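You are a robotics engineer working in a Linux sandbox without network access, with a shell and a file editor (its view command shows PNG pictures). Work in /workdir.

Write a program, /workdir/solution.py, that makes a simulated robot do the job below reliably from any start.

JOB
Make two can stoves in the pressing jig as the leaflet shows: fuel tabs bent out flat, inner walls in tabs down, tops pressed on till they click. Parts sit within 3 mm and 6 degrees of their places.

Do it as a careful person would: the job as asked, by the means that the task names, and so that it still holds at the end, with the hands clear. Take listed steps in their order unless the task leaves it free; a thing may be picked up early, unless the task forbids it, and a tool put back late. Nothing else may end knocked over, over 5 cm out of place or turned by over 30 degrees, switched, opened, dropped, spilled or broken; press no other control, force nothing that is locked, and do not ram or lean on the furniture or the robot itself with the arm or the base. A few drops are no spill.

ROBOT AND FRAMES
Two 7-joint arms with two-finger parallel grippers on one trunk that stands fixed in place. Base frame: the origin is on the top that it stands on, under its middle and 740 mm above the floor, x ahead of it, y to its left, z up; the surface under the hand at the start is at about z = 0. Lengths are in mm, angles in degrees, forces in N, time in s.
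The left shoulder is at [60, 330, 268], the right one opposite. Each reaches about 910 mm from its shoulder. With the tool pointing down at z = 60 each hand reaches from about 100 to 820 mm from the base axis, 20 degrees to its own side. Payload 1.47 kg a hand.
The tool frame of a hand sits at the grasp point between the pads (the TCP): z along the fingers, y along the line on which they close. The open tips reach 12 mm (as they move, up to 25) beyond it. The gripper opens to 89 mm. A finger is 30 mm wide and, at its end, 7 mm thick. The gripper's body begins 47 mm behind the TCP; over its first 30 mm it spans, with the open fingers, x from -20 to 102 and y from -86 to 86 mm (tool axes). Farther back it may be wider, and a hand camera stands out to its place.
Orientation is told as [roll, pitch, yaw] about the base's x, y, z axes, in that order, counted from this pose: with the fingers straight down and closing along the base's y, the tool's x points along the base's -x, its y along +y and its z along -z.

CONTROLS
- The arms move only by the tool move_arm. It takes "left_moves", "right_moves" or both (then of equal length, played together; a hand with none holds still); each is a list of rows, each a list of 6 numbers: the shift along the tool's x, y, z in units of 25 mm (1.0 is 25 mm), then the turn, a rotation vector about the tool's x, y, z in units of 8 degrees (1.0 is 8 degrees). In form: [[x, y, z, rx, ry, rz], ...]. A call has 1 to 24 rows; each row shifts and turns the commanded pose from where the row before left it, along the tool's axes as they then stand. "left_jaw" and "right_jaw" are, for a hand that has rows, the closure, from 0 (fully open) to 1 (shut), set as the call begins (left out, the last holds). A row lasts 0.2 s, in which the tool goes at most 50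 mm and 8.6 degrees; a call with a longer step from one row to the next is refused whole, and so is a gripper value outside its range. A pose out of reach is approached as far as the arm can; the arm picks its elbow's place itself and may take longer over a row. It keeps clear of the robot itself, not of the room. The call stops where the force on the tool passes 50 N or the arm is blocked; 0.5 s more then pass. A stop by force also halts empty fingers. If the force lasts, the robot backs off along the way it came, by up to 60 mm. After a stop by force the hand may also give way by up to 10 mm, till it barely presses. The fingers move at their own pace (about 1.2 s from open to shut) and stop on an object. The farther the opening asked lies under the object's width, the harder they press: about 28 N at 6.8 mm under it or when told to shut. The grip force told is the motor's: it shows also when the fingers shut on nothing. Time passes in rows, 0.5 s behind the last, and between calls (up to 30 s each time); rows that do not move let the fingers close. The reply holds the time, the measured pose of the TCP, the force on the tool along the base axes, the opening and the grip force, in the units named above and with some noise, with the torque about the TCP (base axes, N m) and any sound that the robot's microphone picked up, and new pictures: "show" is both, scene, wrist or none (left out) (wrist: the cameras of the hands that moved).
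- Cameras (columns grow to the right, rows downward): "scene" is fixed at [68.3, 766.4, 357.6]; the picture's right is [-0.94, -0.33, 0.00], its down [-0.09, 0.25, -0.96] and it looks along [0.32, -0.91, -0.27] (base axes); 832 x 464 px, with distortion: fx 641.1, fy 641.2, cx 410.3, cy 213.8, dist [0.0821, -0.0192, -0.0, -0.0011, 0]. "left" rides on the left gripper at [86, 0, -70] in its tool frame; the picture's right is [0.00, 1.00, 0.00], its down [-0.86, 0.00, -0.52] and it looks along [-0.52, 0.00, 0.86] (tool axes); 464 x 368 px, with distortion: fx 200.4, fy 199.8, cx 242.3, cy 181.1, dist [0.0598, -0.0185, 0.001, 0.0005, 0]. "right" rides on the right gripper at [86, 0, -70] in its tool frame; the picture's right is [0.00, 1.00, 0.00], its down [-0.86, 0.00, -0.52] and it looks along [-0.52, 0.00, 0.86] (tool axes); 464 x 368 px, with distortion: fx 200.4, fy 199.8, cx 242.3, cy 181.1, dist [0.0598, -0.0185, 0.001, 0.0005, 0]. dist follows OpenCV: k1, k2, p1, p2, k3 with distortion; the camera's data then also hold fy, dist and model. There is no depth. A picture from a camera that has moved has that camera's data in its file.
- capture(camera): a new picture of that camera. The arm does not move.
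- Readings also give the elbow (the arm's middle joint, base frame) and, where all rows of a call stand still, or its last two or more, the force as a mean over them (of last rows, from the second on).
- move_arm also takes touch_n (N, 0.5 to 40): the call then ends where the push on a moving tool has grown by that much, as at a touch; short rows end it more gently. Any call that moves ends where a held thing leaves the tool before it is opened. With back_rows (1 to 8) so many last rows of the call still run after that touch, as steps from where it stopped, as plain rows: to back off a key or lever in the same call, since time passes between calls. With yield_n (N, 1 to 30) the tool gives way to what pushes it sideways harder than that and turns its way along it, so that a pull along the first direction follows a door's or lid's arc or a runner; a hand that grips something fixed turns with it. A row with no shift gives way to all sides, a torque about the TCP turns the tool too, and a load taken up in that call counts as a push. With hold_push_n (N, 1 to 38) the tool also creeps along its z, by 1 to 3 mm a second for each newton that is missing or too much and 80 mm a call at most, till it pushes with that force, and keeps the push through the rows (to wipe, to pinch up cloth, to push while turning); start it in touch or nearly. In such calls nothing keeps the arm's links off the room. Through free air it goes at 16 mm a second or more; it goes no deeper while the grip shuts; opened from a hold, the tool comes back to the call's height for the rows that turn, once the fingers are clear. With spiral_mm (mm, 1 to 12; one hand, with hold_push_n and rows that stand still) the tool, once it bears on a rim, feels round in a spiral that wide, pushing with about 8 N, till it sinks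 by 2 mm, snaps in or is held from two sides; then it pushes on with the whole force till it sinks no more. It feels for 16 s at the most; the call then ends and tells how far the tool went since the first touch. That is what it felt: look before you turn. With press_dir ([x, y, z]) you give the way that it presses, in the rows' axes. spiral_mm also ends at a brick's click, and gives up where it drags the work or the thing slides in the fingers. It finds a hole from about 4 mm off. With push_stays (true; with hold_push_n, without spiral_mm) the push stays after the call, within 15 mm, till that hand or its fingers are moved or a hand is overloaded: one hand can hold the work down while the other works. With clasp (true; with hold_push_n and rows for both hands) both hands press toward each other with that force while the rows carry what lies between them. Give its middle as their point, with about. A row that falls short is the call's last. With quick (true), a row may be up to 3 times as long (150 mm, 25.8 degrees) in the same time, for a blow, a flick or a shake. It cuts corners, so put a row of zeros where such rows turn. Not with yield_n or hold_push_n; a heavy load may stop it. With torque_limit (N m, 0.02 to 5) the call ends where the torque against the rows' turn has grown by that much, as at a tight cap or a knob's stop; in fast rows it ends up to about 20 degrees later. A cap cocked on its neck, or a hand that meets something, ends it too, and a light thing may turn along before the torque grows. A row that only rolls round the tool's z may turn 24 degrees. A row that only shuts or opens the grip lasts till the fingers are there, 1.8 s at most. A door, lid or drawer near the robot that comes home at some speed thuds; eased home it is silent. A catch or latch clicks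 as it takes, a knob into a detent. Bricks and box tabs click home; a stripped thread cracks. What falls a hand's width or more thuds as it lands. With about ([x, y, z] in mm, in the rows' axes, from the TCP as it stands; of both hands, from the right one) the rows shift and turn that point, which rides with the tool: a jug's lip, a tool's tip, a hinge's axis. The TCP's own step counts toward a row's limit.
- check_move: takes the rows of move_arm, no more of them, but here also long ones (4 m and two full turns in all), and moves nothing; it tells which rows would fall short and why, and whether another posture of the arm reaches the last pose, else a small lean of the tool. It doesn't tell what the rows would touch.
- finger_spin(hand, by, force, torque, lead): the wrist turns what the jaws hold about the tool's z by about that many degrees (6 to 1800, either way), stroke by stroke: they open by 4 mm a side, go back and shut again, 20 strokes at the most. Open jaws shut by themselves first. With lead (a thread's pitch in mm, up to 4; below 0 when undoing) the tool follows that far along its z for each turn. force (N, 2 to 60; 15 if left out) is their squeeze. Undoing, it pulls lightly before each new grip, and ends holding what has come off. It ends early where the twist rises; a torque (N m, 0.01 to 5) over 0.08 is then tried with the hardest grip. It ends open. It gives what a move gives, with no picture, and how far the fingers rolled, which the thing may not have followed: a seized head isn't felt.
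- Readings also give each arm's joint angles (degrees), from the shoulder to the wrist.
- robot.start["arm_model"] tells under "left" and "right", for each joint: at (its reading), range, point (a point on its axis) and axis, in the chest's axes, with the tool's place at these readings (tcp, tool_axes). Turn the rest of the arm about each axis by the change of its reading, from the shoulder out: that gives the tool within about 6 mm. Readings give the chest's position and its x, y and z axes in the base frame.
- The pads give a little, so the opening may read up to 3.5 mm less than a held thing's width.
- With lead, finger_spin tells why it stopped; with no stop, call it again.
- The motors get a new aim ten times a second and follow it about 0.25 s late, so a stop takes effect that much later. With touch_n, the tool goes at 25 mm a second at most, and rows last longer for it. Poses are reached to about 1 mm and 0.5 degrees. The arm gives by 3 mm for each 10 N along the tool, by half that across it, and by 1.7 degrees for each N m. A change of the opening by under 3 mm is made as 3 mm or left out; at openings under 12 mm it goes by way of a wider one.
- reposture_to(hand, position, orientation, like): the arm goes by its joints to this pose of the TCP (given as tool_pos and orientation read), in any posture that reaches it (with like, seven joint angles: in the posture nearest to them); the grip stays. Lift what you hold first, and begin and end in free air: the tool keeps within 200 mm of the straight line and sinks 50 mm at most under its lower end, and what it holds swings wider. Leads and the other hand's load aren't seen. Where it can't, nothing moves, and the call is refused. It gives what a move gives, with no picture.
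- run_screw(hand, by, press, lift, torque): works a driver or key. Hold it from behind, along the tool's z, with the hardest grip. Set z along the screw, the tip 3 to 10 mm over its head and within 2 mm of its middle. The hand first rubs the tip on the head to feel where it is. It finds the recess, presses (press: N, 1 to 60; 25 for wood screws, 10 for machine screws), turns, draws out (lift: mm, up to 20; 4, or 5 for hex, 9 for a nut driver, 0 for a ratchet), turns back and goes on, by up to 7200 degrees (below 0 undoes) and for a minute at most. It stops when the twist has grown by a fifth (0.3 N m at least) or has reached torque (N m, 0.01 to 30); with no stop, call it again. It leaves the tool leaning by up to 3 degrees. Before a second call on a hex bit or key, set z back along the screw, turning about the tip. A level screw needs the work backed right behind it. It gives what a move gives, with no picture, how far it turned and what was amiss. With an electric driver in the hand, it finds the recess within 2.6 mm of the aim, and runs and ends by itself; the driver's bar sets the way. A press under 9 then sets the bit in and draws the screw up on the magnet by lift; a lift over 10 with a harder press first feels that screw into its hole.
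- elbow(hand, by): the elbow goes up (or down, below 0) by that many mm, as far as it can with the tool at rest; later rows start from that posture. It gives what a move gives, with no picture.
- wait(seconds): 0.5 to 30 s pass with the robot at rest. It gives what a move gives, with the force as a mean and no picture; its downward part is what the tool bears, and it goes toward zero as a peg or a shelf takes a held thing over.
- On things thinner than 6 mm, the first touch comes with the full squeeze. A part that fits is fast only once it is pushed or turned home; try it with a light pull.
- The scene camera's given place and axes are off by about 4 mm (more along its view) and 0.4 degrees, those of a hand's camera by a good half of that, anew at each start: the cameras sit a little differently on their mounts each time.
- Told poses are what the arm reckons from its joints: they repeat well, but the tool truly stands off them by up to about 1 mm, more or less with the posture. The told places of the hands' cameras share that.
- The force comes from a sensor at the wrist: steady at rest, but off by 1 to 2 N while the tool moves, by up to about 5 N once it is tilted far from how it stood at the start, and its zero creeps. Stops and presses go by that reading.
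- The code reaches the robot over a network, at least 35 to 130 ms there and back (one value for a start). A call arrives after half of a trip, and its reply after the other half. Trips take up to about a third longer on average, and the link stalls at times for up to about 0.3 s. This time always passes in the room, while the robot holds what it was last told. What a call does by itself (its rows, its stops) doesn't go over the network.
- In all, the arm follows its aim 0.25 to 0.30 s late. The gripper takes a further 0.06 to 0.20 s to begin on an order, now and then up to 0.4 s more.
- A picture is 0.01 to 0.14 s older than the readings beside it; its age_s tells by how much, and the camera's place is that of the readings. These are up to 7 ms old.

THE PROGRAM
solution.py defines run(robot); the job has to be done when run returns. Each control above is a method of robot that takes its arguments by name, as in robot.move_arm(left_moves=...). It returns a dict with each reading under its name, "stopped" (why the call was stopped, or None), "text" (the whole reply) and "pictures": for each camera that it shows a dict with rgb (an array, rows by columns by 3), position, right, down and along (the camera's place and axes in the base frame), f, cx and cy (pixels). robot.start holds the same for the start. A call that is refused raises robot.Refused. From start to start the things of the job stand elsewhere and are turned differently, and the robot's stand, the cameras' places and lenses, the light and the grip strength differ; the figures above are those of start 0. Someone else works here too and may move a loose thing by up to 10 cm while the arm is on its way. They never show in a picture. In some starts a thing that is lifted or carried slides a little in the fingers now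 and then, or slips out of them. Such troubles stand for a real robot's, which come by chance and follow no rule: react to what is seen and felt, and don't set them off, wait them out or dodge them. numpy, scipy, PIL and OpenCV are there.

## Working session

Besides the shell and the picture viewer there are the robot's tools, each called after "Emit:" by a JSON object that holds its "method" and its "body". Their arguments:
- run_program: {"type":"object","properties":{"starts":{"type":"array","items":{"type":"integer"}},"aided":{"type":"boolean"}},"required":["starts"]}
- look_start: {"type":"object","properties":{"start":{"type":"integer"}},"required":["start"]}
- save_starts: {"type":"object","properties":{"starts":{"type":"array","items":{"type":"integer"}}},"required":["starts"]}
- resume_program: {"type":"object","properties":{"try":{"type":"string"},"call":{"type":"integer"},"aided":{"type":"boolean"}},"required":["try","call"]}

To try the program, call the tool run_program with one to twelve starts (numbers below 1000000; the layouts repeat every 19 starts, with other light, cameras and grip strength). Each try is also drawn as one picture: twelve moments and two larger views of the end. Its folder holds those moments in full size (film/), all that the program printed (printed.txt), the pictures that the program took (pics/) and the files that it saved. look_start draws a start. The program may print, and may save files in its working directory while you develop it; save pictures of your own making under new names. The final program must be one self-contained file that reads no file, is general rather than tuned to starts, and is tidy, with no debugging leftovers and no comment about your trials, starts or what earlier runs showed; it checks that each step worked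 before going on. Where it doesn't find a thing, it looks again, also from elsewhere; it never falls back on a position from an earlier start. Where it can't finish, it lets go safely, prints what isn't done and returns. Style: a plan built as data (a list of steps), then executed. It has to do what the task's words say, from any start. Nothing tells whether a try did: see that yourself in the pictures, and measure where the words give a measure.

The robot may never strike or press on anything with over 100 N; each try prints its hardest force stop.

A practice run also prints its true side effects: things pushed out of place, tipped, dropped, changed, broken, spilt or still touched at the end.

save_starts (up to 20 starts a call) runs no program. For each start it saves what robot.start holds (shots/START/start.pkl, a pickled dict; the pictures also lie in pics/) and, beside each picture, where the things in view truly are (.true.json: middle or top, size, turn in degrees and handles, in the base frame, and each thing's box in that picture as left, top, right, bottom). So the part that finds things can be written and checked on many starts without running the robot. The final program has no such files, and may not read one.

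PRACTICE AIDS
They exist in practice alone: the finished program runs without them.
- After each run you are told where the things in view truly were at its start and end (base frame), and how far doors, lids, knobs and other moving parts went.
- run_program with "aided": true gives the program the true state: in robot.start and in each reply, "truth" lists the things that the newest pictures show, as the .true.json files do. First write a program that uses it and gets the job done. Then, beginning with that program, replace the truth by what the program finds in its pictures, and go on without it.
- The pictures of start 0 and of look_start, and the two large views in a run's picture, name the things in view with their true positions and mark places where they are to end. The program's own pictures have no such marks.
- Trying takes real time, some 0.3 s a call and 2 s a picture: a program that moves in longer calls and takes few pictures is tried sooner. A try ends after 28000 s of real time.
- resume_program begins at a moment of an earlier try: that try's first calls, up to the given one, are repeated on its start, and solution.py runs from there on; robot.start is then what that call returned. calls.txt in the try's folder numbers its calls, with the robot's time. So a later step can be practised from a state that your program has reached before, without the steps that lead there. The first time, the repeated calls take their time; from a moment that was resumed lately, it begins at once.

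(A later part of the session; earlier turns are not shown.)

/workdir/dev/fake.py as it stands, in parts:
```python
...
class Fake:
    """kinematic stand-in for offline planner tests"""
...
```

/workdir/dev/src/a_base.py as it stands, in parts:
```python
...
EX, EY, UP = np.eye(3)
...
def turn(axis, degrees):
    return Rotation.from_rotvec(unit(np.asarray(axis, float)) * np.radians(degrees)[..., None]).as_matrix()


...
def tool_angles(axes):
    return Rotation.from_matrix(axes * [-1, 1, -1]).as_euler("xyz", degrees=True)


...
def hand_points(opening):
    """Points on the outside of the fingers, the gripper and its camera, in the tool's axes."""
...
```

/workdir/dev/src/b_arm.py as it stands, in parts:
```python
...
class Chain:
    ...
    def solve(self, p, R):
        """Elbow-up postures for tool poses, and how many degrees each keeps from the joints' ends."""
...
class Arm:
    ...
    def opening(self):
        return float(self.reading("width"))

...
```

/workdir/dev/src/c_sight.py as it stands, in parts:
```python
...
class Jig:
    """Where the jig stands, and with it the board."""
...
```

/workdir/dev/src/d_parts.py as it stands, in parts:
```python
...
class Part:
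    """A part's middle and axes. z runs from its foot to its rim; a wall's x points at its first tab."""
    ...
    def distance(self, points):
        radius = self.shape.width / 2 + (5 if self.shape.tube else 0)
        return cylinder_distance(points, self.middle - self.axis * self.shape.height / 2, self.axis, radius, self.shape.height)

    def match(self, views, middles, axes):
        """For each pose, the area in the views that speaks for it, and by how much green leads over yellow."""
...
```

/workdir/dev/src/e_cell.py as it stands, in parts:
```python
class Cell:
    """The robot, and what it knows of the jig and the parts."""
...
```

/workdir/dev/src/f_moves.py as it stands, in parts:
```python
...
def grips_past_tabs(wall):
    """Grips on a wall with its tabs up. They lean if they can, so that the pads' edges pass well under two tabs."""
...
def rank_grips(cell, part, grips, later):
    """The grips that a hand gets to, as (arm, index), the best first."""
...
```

```bash
cd /workdir/runs; cat > ../dev/tr.py <<'E'
import re,sys,numpy as np
f,a,b=sys.argv[1],int(sys.argv[2]),int(sys.argv[3]); p0=None
for l in open(f'/workdir/runs/{f}/log.txt'):
    m=re.match(r'\[(\d+)\]',l)
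    if not m or not a<=int(m[1])<=b: continue
    if 'nudge' in l:
        v=[np.array(x.split(),float) for x in re.findall(r'\[([-\d. e+]+)\]',l)[1:]]
        print(m[1],f'cmd {v[0][0]:5.1f}{v[0][2]:5.1f} at {v[1][0]:6.1f}{v[1][2]:6.1f} F {v[2][0]:5.1f}{v[2][1]:5.1f}{v[2][2]:5.1f} My {v[3][1]:5.0f}')
    else: print(l.strip()[:70])
E
paste <(python3 ../dev/tr.py 029_start4 597 626 | cut -c1-62| awk '{printf "%-62s\n",$0}') <(python3 ../dev/tr.py 029_start4 677 704| cut -c1-62| awk '{printf "%-62s\n",$0}') <(python3 ../dev/tr.py 029_start4 752 782| cut -c1-62); echo; paste <(python3 ../dev/tr.py 029_start4 1011 1040 | cut -c1-62| awk '{printf "%-62s\n",$0}') <(python3 ../dev/tr.py 029_start4 1094 1120| cut -c1-62| awk '{printf "%-62s\n",$0}') <(python3 ../dev/tr.py 029_start4 1171 1200| cut -c1-62)
```

```text
597 cmd   0.0 -1.2 at  250.5  62.7 F  -0.1  0.0  0.1 My    30 	677 cmd   0.0 -1.2 at  252.2  63.2 F   0.1  0.0  0.1 My    40 	752 cmd   0.0 -1.2 at  253.7  62.8 F   0.1  0.0 -0.0 My    30
598 cmd  -0.0 -1.2 at  250.4  61.3 F   0.0 -0.1  0.2 My    50 	678 cmd   0.0 -1.2 at  252.1  61.8 F   0.0  0.1  0.1 My    40 	753 cmd   0.0 -1.2 at  253.3  61.8 F   0.2  0.1 -0.0 My    50
599 cmd   0.0 -1.2 at  250.3  60.9 F  -0.4 -0.8  2.7 My   -10 	679 cmd   0.0 -1.2 at  252.0  61.3 F  -0.3 -0.8  2.4 My   -30 	754 cmd   0.0 -1.2 at  253.3  61.2 F  -0.3 -0.8  2.5 My   -40
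[599] rim 1.2                                                 	[679] rim 1.4                                                 	[754] rim 1.6
600 cmd  -0.1 -1.5 at  250.1  60.8 F  -0.8 -1.8  5.3 My   -90 	680 cmd  -0.0 -1.5 at  251.9  61.3 F  -0.8 -1.9  4.9 My  -100 	755 cmd  -0.0 -1.5 at  253.1  61.0 F  -1.3 -2.6  6.7 My  -150
601 cmd  -0.2 -1.1 at  250.0  60.9 F  -1.4 -2.7  7.4 My  -170 	681 cmd  -0.2 -1.3 at  251.8  60.9 F  -1.6 -3.3  8.6 My  -190 	756 cmd  -0.4 -0.6 at  253.1  60.9 F  -1.2 -2.4  6.7 My  -160
602 cmd  -0.5 -0.4 at  249.9  60.5 F  -1.6 -3.4  9.1 My  -190 	682 cmd  -0.6  0.0 at  251.8  60.8 F  -1.6 -3.0  8.4 My  -210 	757 cmd  -0.4 -0.6 at  252.5  60.5 F  -0.4 -1.9  7.6 My  -170
603 cmd  -0.6  0.2 at  249.3  60.2 F  -0.4 -0.5  6.0 My  -120 	683 cmd  -0.5 -0.0 at  251.0  60.5 F  -0.5 -1.6  5.9 My  -140 	758 cmd  -0.1 -0.3 at  252.5  60.5 F  -0.4 -1.8  7.5 My  -160
604 cmd  -0.1 -0.9 at  249.2  60.0 F  -1.7 -2.0  8.9 My  -190 	684 cmd  -0.1 -0.9 at  250.9  60.3 F  -1.6 -1.9  8.5 My  -210 	759 cmd  -0.1 -0.3 at  252.5  60.5 F  -0.4 -1.6  7.4 My  -160
605 cmd  -0.6  0.2 at  248.9  59.8 F  -0.3 -1.2  8.2 My  -200 	685 cmd  -0.5 -0.0 at  250.4  60.0 F  -0.2 -1.1  7.7 My  -210 	760 cmd  -0.1 -0.4 at  252.4  60.4 F  -1.2 -1.7  8.4 My  -160
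606 cmd  -0.0 -0.1 at  248.8  59.8 F  -0.3 -1.1  8.2 My  -200 	686 cmd  -0.0 -0.3 at  250.3  59.9 F  -0.4 -1.0  7.5 My  -220 	761 cmd  -0.4 -0.0 at  252.1  60.2 F   0.2 -0.8  7.5 My  -180
607 cmd  -0.1 -0.1 at  248.8  59.8 F  -0.4 -1.1  8.1 My  -190 	687 cmd  -0.1 -0.4 at  250.2  59.8 F  -0.7 -0.9  7.3 My  -200 	762 cmd   0.1 -0.3 at  252.0  60.1 F  -1.2 -1.7  8.4 My  -180
608 cmd  -0.1 -0.1 at  248.4  59.6 F  -0.5 -0.9  8.0 My  -180 	688 cmd  -0.2 -0.4 at  250.1  59.8 F  -1.6 -1.9  8.5 My  -210 	763 cmd  -0.4 -0.0 at  252.0  60.1 F  -1.2 -1.5  8.3 My  -170
609 cmd  -0.1 -0.2 at  248.1  59.4 F  -0.2 -1.1  8.2 My  -200 	689 cmd  -0.5 -0.0 at  249.7  59.6 F  -0.5 -1.9  9.6 My  -290 	764 cmd  -0.4 -0.1 at  251.6  59.8 F   0.2 -0.8  7.5 My  -180
610 cmd  -0.0 -0.1 at  248.0  59.4 F  -0.3 -1.0  8.1 My  -200 	690 cmd  -0.1  0.4 at  248.6  55.1 F  -1.7 -0.2  0.2 My    80 	765 cmd   0.1 -0.3 at  251.5  59.7 F   0.0 -0.7  7.4 My  -180
611 cmd  -0.0 -0.1 at  248.0  59.4 F  -0.4 -1.0  8.1 My  -180 	691 cmd  -0.3 -0.8 at  248.7  55.4 F  -2.2 -0.2  0.0 My    80 	766 cmd   0.1 -0.4 at  251.4  59.6 F  -1.4 -0.7  9.4 My  -200
612 cmd  -0.1 -0.2 at  247.9  59.3 F  -0.4 -0.9  8.0 My  -190 	692 cmd  -0.5 -0.8 at  248.5  54.5 F  -1.1 -0.1  0.3 My    80 	767 cmd  -0.5  0.3 at  250.9  59.3 F  -0.0  0.5  7.0 My  -160
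613 cmd  -0.1 -0.3 at  247.9  59.3 F  -0.6 -1.0  7.8 My  -180 	[693] over -0.2                                               	768 cmd   0.1 -0.6 at  251.1  56.8 F  -0.7 -0.1  5.1 My  -110
614 cmd  -0.1 -0.4 at  247.1  54.1 F  -1.3 -0.3  1.9 My   150 	696 cmd   0.0 -1.2 at  268.2  75.5 F   0.1 -0.1  0.0 My    40 	769 cmd   0.1 -0.8 at  251.1  56.7 F  -0.8 -0.1  5.8 My  -140
[615] over 0.2                                                	697 cmd   0.0 -1.2 at  268.4  74.3 F  -0.1 -0.1  0.0 My    10 	770 cmd   0.1 -0.8 at  251.1  56.3 F  -0.7 -0.1  5.8 My  -140
618 cmd   0.0 -1.2 at  267.1  75.0 F  -0.1  0.1  0.0 My    40 	698 cmd  -0.0 -1.2 at  268.4  73.6 F  -0.3 -0.5  2.1 My     0 	771 cmd   0.1 -0.8 at  251.1  54.5 F  -0.3  0.2  4.9 My  -110
619 cmd  -0.0 -1.2 at  266.9  73.9 F  -0.0 -0.2  0.2 My    50 	[698] rim -0.4                                                	[772] over 1.2
620 cmd  -0.0 -1.2 at  267.0  73.4 F  -0.0 -0.2  0.9 My    50 	701 cmd  -0.0 -3.0 at  260.6  71.8 F   0.1 -0.2  0.3 My    40 	777 cmd   0.0 -1.2 at  270.0  75.2 F   0.0  0.1  0.2 My    70
621 cmd  -0.0 -1.2 at  267.2  73.4 F  -0.8 -1.3  4.6 My     0 	702 cmd   0.8  0.0 at  261.2  71.8 F  -0.5 -0.2  0.3 My    60 	778 cmd   0.0 -1.2 at  269.9  74.0 F  -0.1  0.3  0.2 My    40
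[621] rim -0.5                                                	703 cmd   0.8  0.0 at  261.6  71.7 F  -1.9 -0.4  0.3 My   110 	779 cmd  -0.0 -1.2 at  270.1  73.4 F  -0.2  0.3  1.0 My    40
626 cmd  -0.0 -3.0 at  258.6  71.8 F   0.0 -0.3  0.2 My    70 	704 cmd   0.0 -0.8 at  261.8  71.7 F  -2.3 -0.3  0.3 My   110 	780 cmd  -0.0 -1.2 at  270.2  73.4 F  -0.6 -0.4  2.9 My    10
		[780] rim -0.4

1011 cmd   0.0 -1.2 at  255.9  61.9 F   0.1 -0.0  0.1 My    90	1094 cmd   0.0 -1.2 at  257.2  62.7 F  -0.2 -0.2  0.1 My    70	1171 cmd   0.0 -1.2 at  258.6  63.0 F   0.1  0.0  0.2 My   130
1012 cmd   0.0 -1.2 at  255.8  60.9 F  -0.1 -0.0  0.5 My    80	1095 cmd  -0.0 -1.2 at  257.3  61.2 F  -0.0  0.0  0.2 My   100	1172 cmd   0.0 -1.2 at  258.5  61.7 F   0.2 -0.0  0.2 My   120
1013 cmd  -0.0 -1.2 at  255.7  60.8 F  -0.4  0.7  2.8 My    40	1096 cmd  -0.0 -1.2 at  256.9  60.4 F  -0.6  0.6  2.3 My    40	1173 cmd   0.0 -1.2 at  258.4  61.2 F  -0.2  0.4  2.1 My    80
[1013] rim 1.0                                                	[1096] rim 0.8                                                	[1173] rim 1.4
1014 cmd  -0.1 -1.5 at  255.5  60.5 F  -1.7  2.5  7.6 My  -100	1097 cmd  -0.2 -1.5 at  256.8  60.3 F  -1.1  1.6  5.5 My   -50	1174 cmd   0.0 -1.5 at  258.1  60.9 F  -0.8  1.5  5.5 My   -20
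1015 cmd  -0.6 -0.3 at  255.5  60.5 F  -1.7  2.4  7.6 My  -100	1098 cmd  -0.4 -1.0 at  256.7  60.0 F  -1.6  2.4  7.6 My  -100	1175 cmd  -0.3 -1.0 at  258.0  60.7 F  -1.5  2.5  8.0 My   -80
1016 cmd  -0.6 -0.3 at  255.0  60.2 F   0.2  0.6  6.1 My   -80	1099 cmd  -0.6 -0.3 at  256.4  59.6 F  -0.5  1.8  6.9 My   -80	1176 cmd  -0.5 -0.2 at  257.9  60.7 F  -1.5  2.3  7.8 My   -60
1017 cmd   0.2 -0.8 at  254.9  60.1 F  -2.0  1.7  9.5 My  -150	1100 cmd  -0.1 -0.6 at  256.3  59.6 F  -1.4  0.7  7.3 My  -100	1177 cmd  -0.5 -0.2 at  257.3  60.3 F  -0.7  0.8  7.5 My   -70
1018 cmd  -0.7  0.3 at  254.5  59.9 F   0.1  0.7  6.4 My   -90	1101 cmd  -0.5 -0.4 at  256.0  59.3 F  -0.2  1.3  8.8 My  -170	1178 cmd  -0.2 -0.3 at  257.2  60.2 F  -1.3  0.5  7.2 My   -90
1019 cmd   0.1 -0.8 at  254.4  59.9 F  -1.9  1.8  9.4 My  -150	1102 cmd  -0.0  0.1 at  256.0  59.3 F  -0.3  1.2  8.8 My  -160	1179 cmd  -0.4 -0.5 at  257.1  60.0 F  -1.9  1.2  9.3 My  -140
1020 cmd  -0.7  0.3 at  254.0  59.7 F   0.1  0.6  6.4 My   -70	1103 cmd  -0.0  0.1 at  256.0  59.3 F  -1.1  0.9  7.8 My  -100	1180 cmd  -0.7  0.3 at  256.5  59.6 F  -0.3  0.5  6.7 My   -70
1021 cmd   0.1 -0.7 at  253.9  59.5 F  -1.9  1.4  9.1 My  -130	1104 cmd  -0.4 -0.3 at  255.3  59.3 F   0.0  0.4  6.4 My   -90	1181 cmd  -0.0 -0.6 at  256.1  59.3 F  -0.7  1.2  8.2 My   -90
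1022 cmd  -0.7  0.2 at  253.8  59.3 F   0.0  1.4  8.7 My  -170	1105 cmd   0.1 -0.7 at  255.2  59.0 F  -2.0  1.4  9.5 My  -150	1182 cmd  -0.2 -0.1 at  255.9  57.3 F  -0.2  0.2  3.7 My   -10
1023 cmd   0.1  0.1 at  253.7  59.2 F  -0.2  1.3  8.5 My  -150	1106 cmd  -0.7  0.3 at  253.7  55.7 F  -1.0  0.0  0.9 My   120	1183 cmd   0.3 -0.8 at  256.2  56.9 F  -0.3  0.3  5.2 My   -60
1024 cmd   0.0  0.0 at  253.6  59.2 F  -0.3  1.2  8.4 My  -160	1107 cmd  -0.0 -0.8 at  253.6  55.1 F  -1.3 -0.1  0.5 My    90	1184 cmd   0.3 -0.8 at  256.2  56.9 F  -0.4 -0.1  5.3 My   -70
1025 cmd  -0.0 -0.0 at  253.5  59.1 F  -0.5  1.0  8.2 My  -150	1108 cmd  -0.1 -0.8 at  253.5  53.7 F  -0.7 -0.1  0.3 My   110	1185 cmd   0.2 -0.8 at  256.0  55.6 F  -0.4 -0.2  4.8 My   -30
1026 cmd  -0.1 -0.1 at  253.4  59.0 F  -0.7  0.9  8.1 My  -150	[1109] over -0.2                                              	1186 cmd   0.2 -0.8 at  256.4  54.0 F  -2.5  0.7  5.3 My   -10
1027 cmd  -0.2 -0.3 at  252.3  55.2 F  -1.9 -0.2  0.2 My   130	1114 cmd   0.0 -1.2 at  273.4  74.9 F  -0.0  0.1 -0.0 My     0	[1187] over 1.3
1028 cmd  -0.4 -0.8 at  252.3  54.5 F  -1.0 -0.1  0.1 My    90	1115 cmd  -0.0 -1.2 at  273.1  74.0 F  -0.0  0.2  0.0 My     0	1190 cmd   0.0 -1.2 at  276.1  75.4 F   0.1 -0.1  0.2 My    60
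1029 cmd   0.0 -0.8 at  252.3  54.5 F  -0.6 -0.2  0.1 My    90	1116 cmd  -0.0 -1.2 at  273.5  73.1 F  -0.5  1.0  2.9 My   -30	1191 cmd   0.0 -1.2 at  276.1  74.3 F   0.0  0.0  0.3 My    50
1030 cmd   0.1 -0.8 at  252.0  53.5 F  -0.4 -0.2  0.1 My   100	[1116] rim -0.6                                               	1192 cmd   0.0 -1.2 at  276.1  73.4 F   0.1 -0.0  1.0 My    30
[1031] over -0.7                                              		1193 cmd   0.0 -1.2 at  276.4  73.4 F  -0.9  0.9  5.2 My    10
1036 cmd   0.0 -1.2 at  272.5  75.6 F   0.0  0.0  0.0 My   -10		[1193] rim -0.5
1037 cmd   0.0 -1.2 at  272.4  74.6 F   0.1 -0.1  0.1 My    10		1196 cmd  -0.0 -3.0 at  268.1  71.5 F   0.0 -0.0  0.1 My    40
1038 cmd   0.0 -1.2 at  272.4  73.3 F   0.1 -0.0  0.1 My     0		1197 cmd   0.8  0.0 at  268.1  71.6 F   0.0 -0.0  0.0 My    50
1039 cmd   0.0 -1.2 at  272.6  73.2 F  -0.1  0.1  2.2 My   -30		1198 cmd   0.8  0.0 at  269.1  71.6 F   0.0 -0.0  0.1 My    50
[1039] rim -0.7                                               		1199 cmd   0.8  0.0 at  269.9  71.5 F  -0.3 -0.1  0.3 My    70
		1200 cmd   0.8  0.0 at  270.1  71.4 F  -2.4 -0.4  0.8 My   120
```

```bash
cd /workdir/runs; t(){ python3 ../dev/tr.py $1 $2 $3 | cut -c1-60| awk '{printf "%-60s\n",$0}'; }; paste <(t 029_start12 916 937) <(t 029_start4 782 803) <(t 029_start4 1292 1312); echo; paste <(t 029_start5 744 766) <(t 029_start5 940 962) <(t 029_start5 591 613)
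```

```text
918 cmd  -0.0 -3.0 at  260.8  70.7 F  -0.2  0.1  1.2 My   -9	785 cmd  -0.0 -3.0 at  263.1  71.6 F  -0.3  0.2  0.3 My    3	1295 cmd  -0.0 -3.0 at  424.1  70.9 F   0.2  0.2  0.1 My    
919 cmd   0.8  0.0 at  261.8  70.8 F  -0.4  0.0  0.9 My  -11	786 cmd   0.8  0.0 at  264.2  71.9 F  -0.3  0.2  0.2 My    3	1296 cmd  -0.8 -0.0 at  422.8  71.1 F   0.0  0.2  0.1 My    
920 cmd   0.8  0.0 at  261.7  70.8 F  -0.2  0.1  0.8 My  -12	787 cmd   0.8  0.0 at  264.1  71.9 F  -0.3  0.2  0.1 My    3	1297 cmd  -0.8 -0.0 at  421.9  70.9 F   0.0  0.2  0.0 My    
921 cmd   0.8  0.0 at  262.6  71.0 F  -1.9  1.0  1.1 My    4	788 cmd   0.8  0.0 at  264.9  71.6 F  -1.0  0.2  0.3 My   10	1298 cmd  -0.8 -0.0 at  422.0  70.9 F   0.1  0.2  0.0 My    
922 cmd   0.0 -0.8 at  262.5  70.7 F  -1.5  0.6  2.2 My  -11	789 cmd   0.0 -0.8 at  264.9  71.6 F  -1.3  0.2  0.1 My   12	1299 cmd  -0.8 -0.0 at  421.5  71.0 F   1.5  0.5 -0.2 My    
923 cmd   0.0 -0.8 at  262.6  70.7 F  -3.0 -0.1  3.4 My   -6	790 cmd   0.0 -0.8 at  265.2  70.6 F  -1.5  0.1  1.0 My    5	1300 cmd  -0.0 -0.8 at  421.5  71.0 F   2.3  0.6  0.1 My   -
924 cmd   0.0 -0.8 at  262.5  70.5 F  -1.8  1.1  5.3 My  -12	791 cmd   0.0 -0.8 at  265.2  70.3 F  -1.0  0.0  2.1 My    2	1301 cmd  -0.0 -0.8 at  421.4  70.7 F   2.8  0.6  1.1 My   -
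925 cmd   0.0 -0.8 at  262.7  69.8 F  -4.2  1.4  8.1 My  -11	792 cmd   0.4 -0.8 at  265.3  70.3 F  -2.5 -0.2  3.5 My    4	1302 cmd  -0.0 -0.8 at  421.5  70.2 F   2.5  1.1  3.0 My    
926 cmd  -0.4 -0.8 at  262.6  69.8 F  -1.9  0.8  7.3 My  -15	793 cmd   0.0 -0.8 at  265.5  70.2 F  -3.3 -0.9  5.5 My    2	1303 cmd  -0.0 -0.8 at  421.4  70.2 F   2.5  0.9  2.9 My    
927 cmd   0.0 -0.8 at  262.6  69.6 F  -2.3  1.3  9.0 My  -19	794 cmd  -0.4 -0.8 at  265.4  70.0 F  -2.3  0.1  6.2 My   -6	1304 cmd  -0.0 -0.8 at  421.5  70.0 F   2.0  0.5  4.9 My   1
928 cmd   0.0 -0.8 at  262.4  69.0 F  -2.9  1.2 10.3 My  -19	795 cmd   0.0 -0.8 at  265.5  70.0 F  -2.2  0.2  6.1 My   -8	1305 cmd  -0.0 -0.8 at  421.5  69.7 F   1.5  0.8  6.7 My   1
929 cmd   0.0 -0.8 at  262.7  66.2 F  -2.2 -0.7  4.8 My  -14	796 cmd   0.0 -0.8 at  265.3  68.8 F  -1.9  0.3  5.9 My   -4	1306 cmd  -0.0 -0.8 at  421.5  69.2 F   1.5  0.6  6.4 My   1
930 cmd   0.0 -0.8 at  262.8  65.6 F  -1.4  0.1  5.1 My  -17	797 cmd   0.0 -0.8 at  265.5  67.4 F  -1.8  0.3  6.0 My   -2	1307 cmd  -0.0 -0.8 at  421.6  67.9 F   0.7  0.2  5.2 My   1
931 cmd   0.0 -0.8 at  262.8  65.6 F  -1.9  0.8  6.9 My  -19	798 cmd   0.0 -0.8 at  265.5  67.4 F  -2.0 -0.1  6.8 My   -4	1308 cmd  -0.4 -0.8 at  421.5  66.9 F   2.0 -0.4  5.2 My   1
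932 cmd   0.0 -0.8 at  262.8  65.5 F  -2.7  1.8  9.3 My  -18	799 cmd   0.0 -0.8 at  265.5  67.3 F  -2.7 -1.0  9.0 My   -6	1309 cmd  -0.0 -0.8 at  421.5  66.6 F   1.6  0.7  6.5 My   1
933 cmd   0.0 -0.8 at  262.8  65.5 F  -2.6  1.5  9.3 My  -17	800 cmd   0.0 -0.8 at  265.5  67.1 F  -3.3 -1.8 10.9 My   -9	1310 cmd  -0.0 -0.8 at  421.5  66.6 F   1.6  0.7  6.6 My   1
934 cmd   0.0 -0.8 at  262.9  65.4 F  -3.5  2.6 11.9 My  -24	[801] press_tab over -0.9 rim -0.4 depth 6.3                	1311 cmd  -0.0 -0.8 at  421.5  66.5 F   0.7  1.6  9.3 My   2
935 cmd  -0.4 -0.8 at  262.6  65.2 F  -3.8  1.8 13.3 My  -23		[1312] press_tab over -0.7 rim -1.0 depth 6.0               
[936] press_tab over -2.3 rim -0.6 depth 6.6                		

747 cmd  -0.0 -3.0 at  356.3  71.6 F   0.3  0.0  0.5 My    1	943 cmd  -0.0 -3.0 at  351.1  72.2 F   0.2  0.1 -0.0 My   -4	593 cmd  -0.0 -3.0 at  359.0  71.8 F   0.0  0.0  0.1 My   -7
748 cmd  -0.8 -0.0 at  354.8  71.7 F   0.2  0.2  0.6 My    1	944 cmd  -0.8 -0.0 at  349.9  72.1 F   0.2  0.1  0.0 My   -4	594 cmd  -0.8 -0.0 at  357.9  71.8 F   0.1 -0.1  0.2 My   -6
749 cmd  -0.8 -0.0 at  354.8  71.7 F   0.2  0.3  0.6 My     	945 cmd  -0.8 -0.0 at  349.9  72.1 F   0.2  0.1  0.1 My   -3	595 cmd  -0.8 -0.0 at  358.0  71.8 F   0.2 -0.1  0.1 My   -5
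750 cmd  -0.8 -0.0 at  354.0  71.9 F   1.9  0.4  0.1 My   -4	946 cmd  -0.8 -0.0 at  348.6  71.8 F   0.7  0.6 -0.1 My   -5	596 cmd  -0.8 -0.0 at  356.6  71.9 F   0.1 -0.1  0.2 My   -6
751 cmd  -0.0 -0.8 at  353.9  71.9 F   2.7  0.5  0.4 My   -4	947 cmd  -0.8 -0.0 at  348.6  71.9 F   0.6  0.6 -0.0 My   -3	597 cmd  -0.8 -0.0 at  356.6  71.8 F   0.2 -0.0  0.2 My   -6
752 cmd  -0.0 -0.8 at  353.9  71.0 F   1.0 -0.1  1.1 My   -3	948 cmd  -0.8 -0.0 at  347.6  72.4 F   2.6  0.4  0.5 My  -11	598 cmd  -0.8 -0.0 at  355.5  72.0 F   2.4 -0.3  0.0 My  -12
753 cmd  -0.4 -0.8 at  353.8  70.6 F   2.0  0.2  2.1 My   -2	949 cmd  -0.0 -0.8 at  347.6  72.3 F   2.6  0.4  0.7 My  -11	599 cmd  -0.0 -0.8 at  355.6  71.0 F   1.4 -0.1  0.6 My  -10
754 cmd  -0.0 -0.8 at  353.8  70.5 F   2.2 -0.9  4.0 My    3	950 cmd  -0.0 -0.8 at  347.4  70.5 F   1.5  0.4  1.0 My   -2	600 cmd  -0.0 -0.8 at  355.6  70.2 F   0.4 -0.2  1.3 My   -4
755 cmd  -0.0 -0.8 at  353.8  70.5 F   2.2 -0.7  4.2 My    3	951 cmd  -0.0 -0.8 at  347.5  70.3 F   0.5  0.2  1.5 My    4	601 cmd  -0.4 -0.8 at  355.5  70.3 F   1.4  0.8  2.4 My   -6
756 cmd  -0.0 -0.8 at  353.9  69.6 F   2.4 -0.1  4.9 My   12	952 cmd  -0.4 -0.8 at  347.3  70.5 F   1.1 -0.5  2.7 My   -3	602 cmd  -0.0 -0.8 at  355.5  70.3 F   2.2  1.1  2.9 My   -8
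757 cmd  -0.0 -0.8 at  353.9  68.7 F   2.2 -0.2  5.2 My   11	953 cmd  -0.0 -0.8 at  347.3  69.9 F   0.9  0.8  3.9 My     	603 cmd  -0.0 -0.8 at  355.5  70.2 F   1.7 -1.2  5.5 My     
758 cmd  -0.0 -0.8 at  353.9  67.6 F   2.0 -0.2  4.8 My    9	954 cmd  -0.4 -0.8 at  347.2  69.5 F   1.5  0.5  4.0 My   -4	604 cmd  -0.0 -0.8 at  355.7  70.0 F   0.4 -0.7  7.2 My    9
759 cmd  -0.0 -0.8 at  354.0  67.3 F   1.9  0.4  6.5 My   14	955 cmd  -0.0 -0.8 at  347.1  68.3 F   2.0  0.2  3.7 My   -2	605 cmd  -0.4 -0.8 at  355.7  69.5 F   2.1 -1.3  7.9 My    5
760 cmd  -0.0 -0.8 at  353.9  67.3 F   1.8  0.4  6.6 My   17	956 cmd  -0.0 -0.8 at  347.1  67.8 F   1.5 -0.3  3.4 My    2	606 cmd  -0.0 -0.8 at  355.5  69.4 F   1.9 -1.0  7.6 My    6
761 cmd  -0.0 -0.8 at  354.0  67.2 F   1.3  1.2  9.1 My   23	957 cmd  -0.0 -0.8 at  347.2  67.7 F   1.5  1.0  5.9 My    6	607 cmd  -0.0 -0.8 at  355.4  67.9 F   2.0 -0.7  6.8 My    6
[762] press_tab over -0.3 rim -0.3 depth 6.3                	958 cmd  -0.0 -0.8 at  347.2  67.7 F   1.4  0.9  5.9 My    6	608 cmd  -0.0 -0.8 at  355.5  67.4 F   0.9 -0.1  7.7 My    6
	959 cmd  -0.0 -0.8 at  347.3  67.6 F  -0.3  0.9  8.1 My   17	609 cmd  -0.4 -0.8 at  355.4  67.4 F   1.5 -1.6  8.6 My    5
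	[960] press_tab over -0.1 rim -0.7 depth 6.0                	610 cmd  -0.0 -0.8 at  355.7  67.2 F   0.3 -1.0 10.2 My   12
		611 cmd  -0.4 -0.8 at  355.6  67.2 F   2.2 -1.1 10.0 My    6
		612 cmd  -0.0 -0.8 at  355.6  67.1 F   1.9 -1.6 11.6 My   10
		[613] press_tab over -0.4 rim -0.4 depth 6.4                
```

```bash
cd /workdir/runs; grep -n "turn the green wall" 029_start4/log.txt | head; awk '/turn the green wall/{f=1} /bend tab 1 of the green/{f=0} f' 029_start4/log.txt | grep -v nudge | cut -c1-250 | head -50
```

```text
84:[280] ===== turn the green wall tabs down 369.5
90:[301] ===== turn the green wall tabs down 398.3
96:[320] ===== turn the green wall tabs down 428.9
[280] ===== turn the green wall tabs down 369.5
[293]   refit 3 found 0.78 green wall at [209.1 251.8  27.3] tilt 0.3 | err [ 0.1 -0.2  0.3] true tilt 0 az err -3 tabs [25.0, 25.0, 25.0]
[293] measure True green wall at [209.1 251.8  27.3] tilt 0.0 | err [ 0.1 -0.2  0.3] true tilt 0 az err 0 tabs [25.0, 25.0, 25.0] [[1.05, 1.08, 0.97], [1.09, 1.0, 0.88], [0.74, 0.7, 0.71]]
[298]   refit 1 found 0.82 green wall at [208.9 251.   27. ] tilt 0.1 | err [-0.1 -1.   0. ] true tilt 0 az err 0 tabs [25.0, 25.0, 25.0]
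[300] STOP move_arm stopped in row 6 (left hand): the force on the tool changed by as much as was asked; the commanded pose now lies on the row's line, as far along as the tool got [50.4, 88.8]
[300] TROUBLE the fingers met something on their way to the green wall
[301] ===== turn the green wall tabs down 398.3
[313]   refit 3 found 0.79 green wall at [209.1 252.   27.4] tilt 0.6 | err [0.1 0.  0.4] true tilt 0 az err 0 tabs [25.0, 25.0, 25.0]
[313] measure True green wall at [209.1 252.   27.4] tilt 0.0 | err [0.1 0.  0.4] true tilt 0 az err 0 tabs [25.0, 25.0, 25.0] [[1.07, 1.13, 1.08], [1.1, 1.04, 1.05], [0.76, 0.76, 0.77]]
[317]   refit 1 found 0.71 green wall at [209.4 251.9  27.4] tilt 0.0 | err [ 0.4 -0.1  0.4] true tilt 0 az err 0 tabs [25.0, 25.0, 25.0]
[319] STOP move_arm stopped in row 6 (left hand): the force on the tool changed by as much as was asked; the commanded pose now lies on the row's line, as far along as the tool got [50.4, 88.8]
[319] TROUBLE the fingers met something on their way to the green wall
[320] ===== turn the green wall tabs down 428.9
[333]   refit 3 found 0.77 green wall at [209.3 251.9  26.9] tilt 0.7 | err [ 0.3 -0.1 -0.1] true tilt 0 az err 0 tabs [25.0, 25.0, 25.0]
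[333] measure True green wall at [209.4 251.9  26.9] tilt 0.0 | err [ 0.4 -0.1 -0.1] true tilt 0 az err 0 tabs [25.0, 25.0, 25.0] [[0.93, 1.39, 1.35], [0.86, 1.33, 1.34], [0.77, 1.04, 1.08]]
[337]   refit 1 found 0.69 green wall at [209.1 252.3  26.9] tilt 0.0 | err [ 0.1  0.3 -0.1] true tilt 0 az err 0 tabs [25.0, 25.0, 25.0]
[340] hold left green wall 42.4 rpy [ 0.  30.  47.7] [ 8.9  0.  28.3] [  -0.2  -18.8   -1.9  171.1   26.    52.5 -154.8]
[342] REFUSED reposture_to left [408.8  60.1 220.9] [  6.7  13.7   0.  123.9  65.8  92.1 102.8] it found no way there; nothing moved
[349] hold right green wall 42.4 rpy [-61.7 -26.9 166.3] [-0.2  0.  16.6] [ 23.   -5.7   6.  142.7  92.5  53.  -11.2]
[356] pic with green wall at [ 394.2 -164.7   52.4] tilt 179.9 | err [0.2 0.3 0.4] true tilt 180 az err 1 tabs [25.0, 25.0, 25.0]
[356]   refit 1 found 0.88 green wall at [ 393.8 -164.    52.3] tilt 179.3 | err [-0.2  1.   0.3] true tilt 180 az err 1 tabs [25.0, 25.0, 25.0]
[359] held over [ 395.5 -165.4   31.1] last seen [395.0, -166.0, 31.0]
[378]   refit 3 found 0.82 green wall at [ 395.9 -165.2   26.8] tilt 179.5 | err [ 0.9  0.8 -0.2] true tilt 180 az err 1 tabs [25.0, 25.0, 25.0]
[378] measure True green wall at [ 396.  -165.2   26.9] tilt 180.0 | err [ 1.   0.8 -0.1] true tilt 180 az err 1 tabs [25.0, 25.0, 25.0] [[0.39, 0.45, 0.54], [0.45, 0.54, 0.68], [0.46, 0.61, 0.63]]
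```

```bash
cd /workdir/dev; cat cover.py; cat off.py; cat fake.py | head -70; cat ed.py build.sh
```

```text
exec(open('/workdir/dev/off.py').read())
import time
rng=np.random.default_rng(int(sys.argv[1])); c=Cell(fake.Fake(0,globals())); bad=0; N=int(sys.argv[2]); t=time.time(); rooms=[]
for n in range(N):
    c.jig=Jig(np.array([rng.choice([335,335,285]),rng.choice([-155,-105,-55,-5,45]),0.]),0.,1)
    side=rng.choice([-1,1]); d=rng.choice([39.5,rng.uniform(39.5,102)],p=[.3,.7])
    pos=c.jig.point(POST_X,side*POST_Y,27.)+d*heading(rng.uniform(150,210)); axes=turn(UP,rng.uniform(0,120))
    out=c.jig.middle[0]-150-pos[0]
    if out>20: pos[2]=18
    elif out>0: tilt=np.degrees(np.arcsin(min(9/(out+21),.4))); axes=turn(EY,-tilt)@axes; pos[2]=18*np.cos(np.radians(tilt))+21.4*np.sin(np.radians(tilt))
    if min(np.hypot(pos[0]-x,pos[1]-y)-r for x,y,r,h in COLUMNS)<25: continue
    w=Part('wall','green',pos,axes); c.parts={('green','wall'):w}
    g=grips_past_tabs(w); o=rank_grips(c,w,g,None)
    if not o: bad+=1; print('NONE',c.jig.middle[:2],pos,round(d),round(bearing(axes[:,0])),round(angle_between(w.axis,UP)))
    else:
        a,i=o[0]; rooms.append((c.room(None,g.p[i][None],g.R[i][None],hand_points(g.opening[i]),w)[0],g.opening[i],angle_between(-g.R[i][:,2],w.axis)))
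r=np.array(rooms); print(bad,'of',N,time.time()-t,'room<2:',(r[:,0]<2).sum(),'open',np.unique(r[:,1],return_counts=True),'lean',np.unique(r[:,2].round(),return_counts=True))
"""offline: rebuild a Cell from a run's views.pkl"""
import sys; sys.path.insert(0,"/workdir/dev")
import glob,pickle,numpy as np,fake
np.set_printoptions(precision=1,suppress=True,linewidth=200)
for f in sorted(glob.glob('/workdir/dev/src/*.py')): exec(open(f).read())
def load(run): return pickle.load(open(glob.glob(f'/workdir/runs/{run}*/views.pkl')[0],'rb'))
def cell_at(v,start):
    c=Cell(fake.Fake(start%19,globals()))
    c.jig=Jig(*v['jig']); c.parts={k:Part(**d) for k,d in v['parts'].items()}
    return c
import pickle, json, numpy as np
class Fake:
    """kinematic stand-in for offline planner tests"""
    class Refused(Exception): pass
    def __init__(s,n,ns):
        s.ns=ns; s.start=pickle.load(open(f'/workdir/shots/{n}/start.pkl','rb')); s.r={k:v for k,v in s.start.items() if k not in('pictures','arm_model')}
        s.ch={h:ns['Chain'](s.start['arm_model'][h],s.start['chest position'],1 if h=='left' else -1) for h in('left','right')}
        t={}
        for c in('scene','left','right'):
            for x in json.load(open(f'/workdir/shots/{n}/pics/000_{c}.true.json'))['things']: t[x['name']]=x
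        s.start['truth']=list(t.values()); s.log=[]
    def put(s,h,p,R):
        q,m=s.ch[h].solve(p,R); s.r[h+'_tool_pos']=list(p); s.r[h+'_orientation']=list(s.ns['tool_angles'](R)); s.r[h+'_joint angles']=list(q[0]); s.log.append((h,np.array(p),R,q[0])); return dict(s.r)
    def reposture_to(s,hand,position,orientation,like):
        r,p,y=orientation; return s.put(hand,position,s.ns['tool_axes'](y,p,r))
    def move_arm(s,**kw):
        Rot=s.ns['Rotation']
        for h in('left','right'):
            if h+'_moves' in kw:
                p=np.array(s.r[h+'_tool_pos']); r,pi,y=s.r[h+'_orientation']; R=s.ns['tool_axes'](y,pi,r)
                for row in kw[h+'_moves']:
                    p=p+R@np.array(row[:3])*25; R=R@Rot.from_rotvec(np.radians(row[3:])*8).as_matrix()
                s.put(h,p,R)
        return dict(s.r)
    def capture(s,camera): return {'pictures':{camera:None}}
def sub(f,a,b,n=1):
    f='/workdir/dev/'+f; s=open(f).read(); assert s.count(a)>=1,(f,a); open(f,'w').write(s.replace(a,b,n))
def cut(f,start,end,new):
    f='/workdir/dev/'+f; s=open(f).read(); i=s.index(start); j=s.index(end,i+1) if end else len(s); open(f,'w').write(s[:i]+new+s[j:])
#!/bin/bash
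cd /workdir/dev
python3 - "$@" <<'P'
import sys,glob
parts=[open(f).read().strip('\n') for f in sorted(glob.glob('src/*.py'))+sys.argv[1:]]
open('../solution.py','w').write('\n\n\n'.join(parts)+'\n')
P
python3 -m py_compile ../solution.py && wc -l ../solution.py
```

```bash
cd /workdir/dev; cat > /tmp/g4.py <<'E'
exec(open('/workdir/dev/off.py').read())
import json
c=Cell(fake.Fake(4,globals())); c.jig=Jig(np.array([335.,45,0]),0.,1)
t=[x for x in c.robot.start['truth'] if x['name']=='green inner wall'][0]; print(t)
w=Part('wall','green',np.array([209.1,251.8,27.3]),turn(UP,t['yaw']-98.6)); c.parts={('green','wall'):w}
g=grips_past_tabs(w)
for k in range(4):
    o=rank_grips(c,w,g,None); a,i=o[0]
    pts=g.p[i]+hand_points(g.opening[i])@g.R[i].T; d=c.distance(pts,None,w); j=d.argmin()
    print(len(o),a.name,g.p[i],tool_angles(g.R[i]),g.opening[i],'room',d.min().round(1),hand_points(g.opening[i])[j],pts[j],a.chain.solve(g.p[i],g.R[i]))
    w.failed_grips+=((a,g.R[i]),)
E
python3 /tmp/g4.py; cd ../runs/029_start4/pics; ls | sed -n '/^2[0-9][0-9]_.*png/p' | tr '\n' ' '
```

```text
{'name': 'green inner wall', 'centre': [209.0, 252.0, 27.0], 'size': [43.0, 43.0, 36.0], 'yaw': 16.0, 'tilt': 0, 'foot_top_z': [9.0, 45.0], 'box': [456, -16, 487, -7]}
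98 left [208.2 232.7  42.8] [  0.   30.  -92.6] 51 room 3.8 [ 0.  35.  15.5] [243.6 238.9  29.3] (array([[ 53.1, -14.7,   0. , 168.4, -23.6,  52.8, 159.2]]), array([12.6]))
98 left [208.2 232.7  42.8] [ -0.  -30.   87.4] 51 room 3.8 [  0.  -35.   15.5] [243.6 238.9  29.3] (array([[ 53.1, -14.7,   0. , 168.4, -23.6,  52.8, -20.8]]), array([12.6]))
98 right [208.3 233.8  45.5] [  0.   20.  -92.6] 51 room 4.1 [ 0.  35.  15.5] [243.5 237.5  31. ] (array([[ 75.8,  27.8,   0. , 120. ,  17.5,  13.2, -28. ]]), array([10.]))
98 left [208.2 232.7  42.8] [  0.   30.  -92.6] 51 room 3.8 [ 0.  35.  15.5] [243.6 238.9  29.3] (array([[ 53.1, -14.7,   0. , 168.4, -23.6,  52.8, 159.2]]), array([12.6]))
218_right.png 222_right.png 226_right.png 231_right.png 235_right.png 239_right.png 245_left.png 256_left.png 282_left.png 286_left.png 290_left.png 
```

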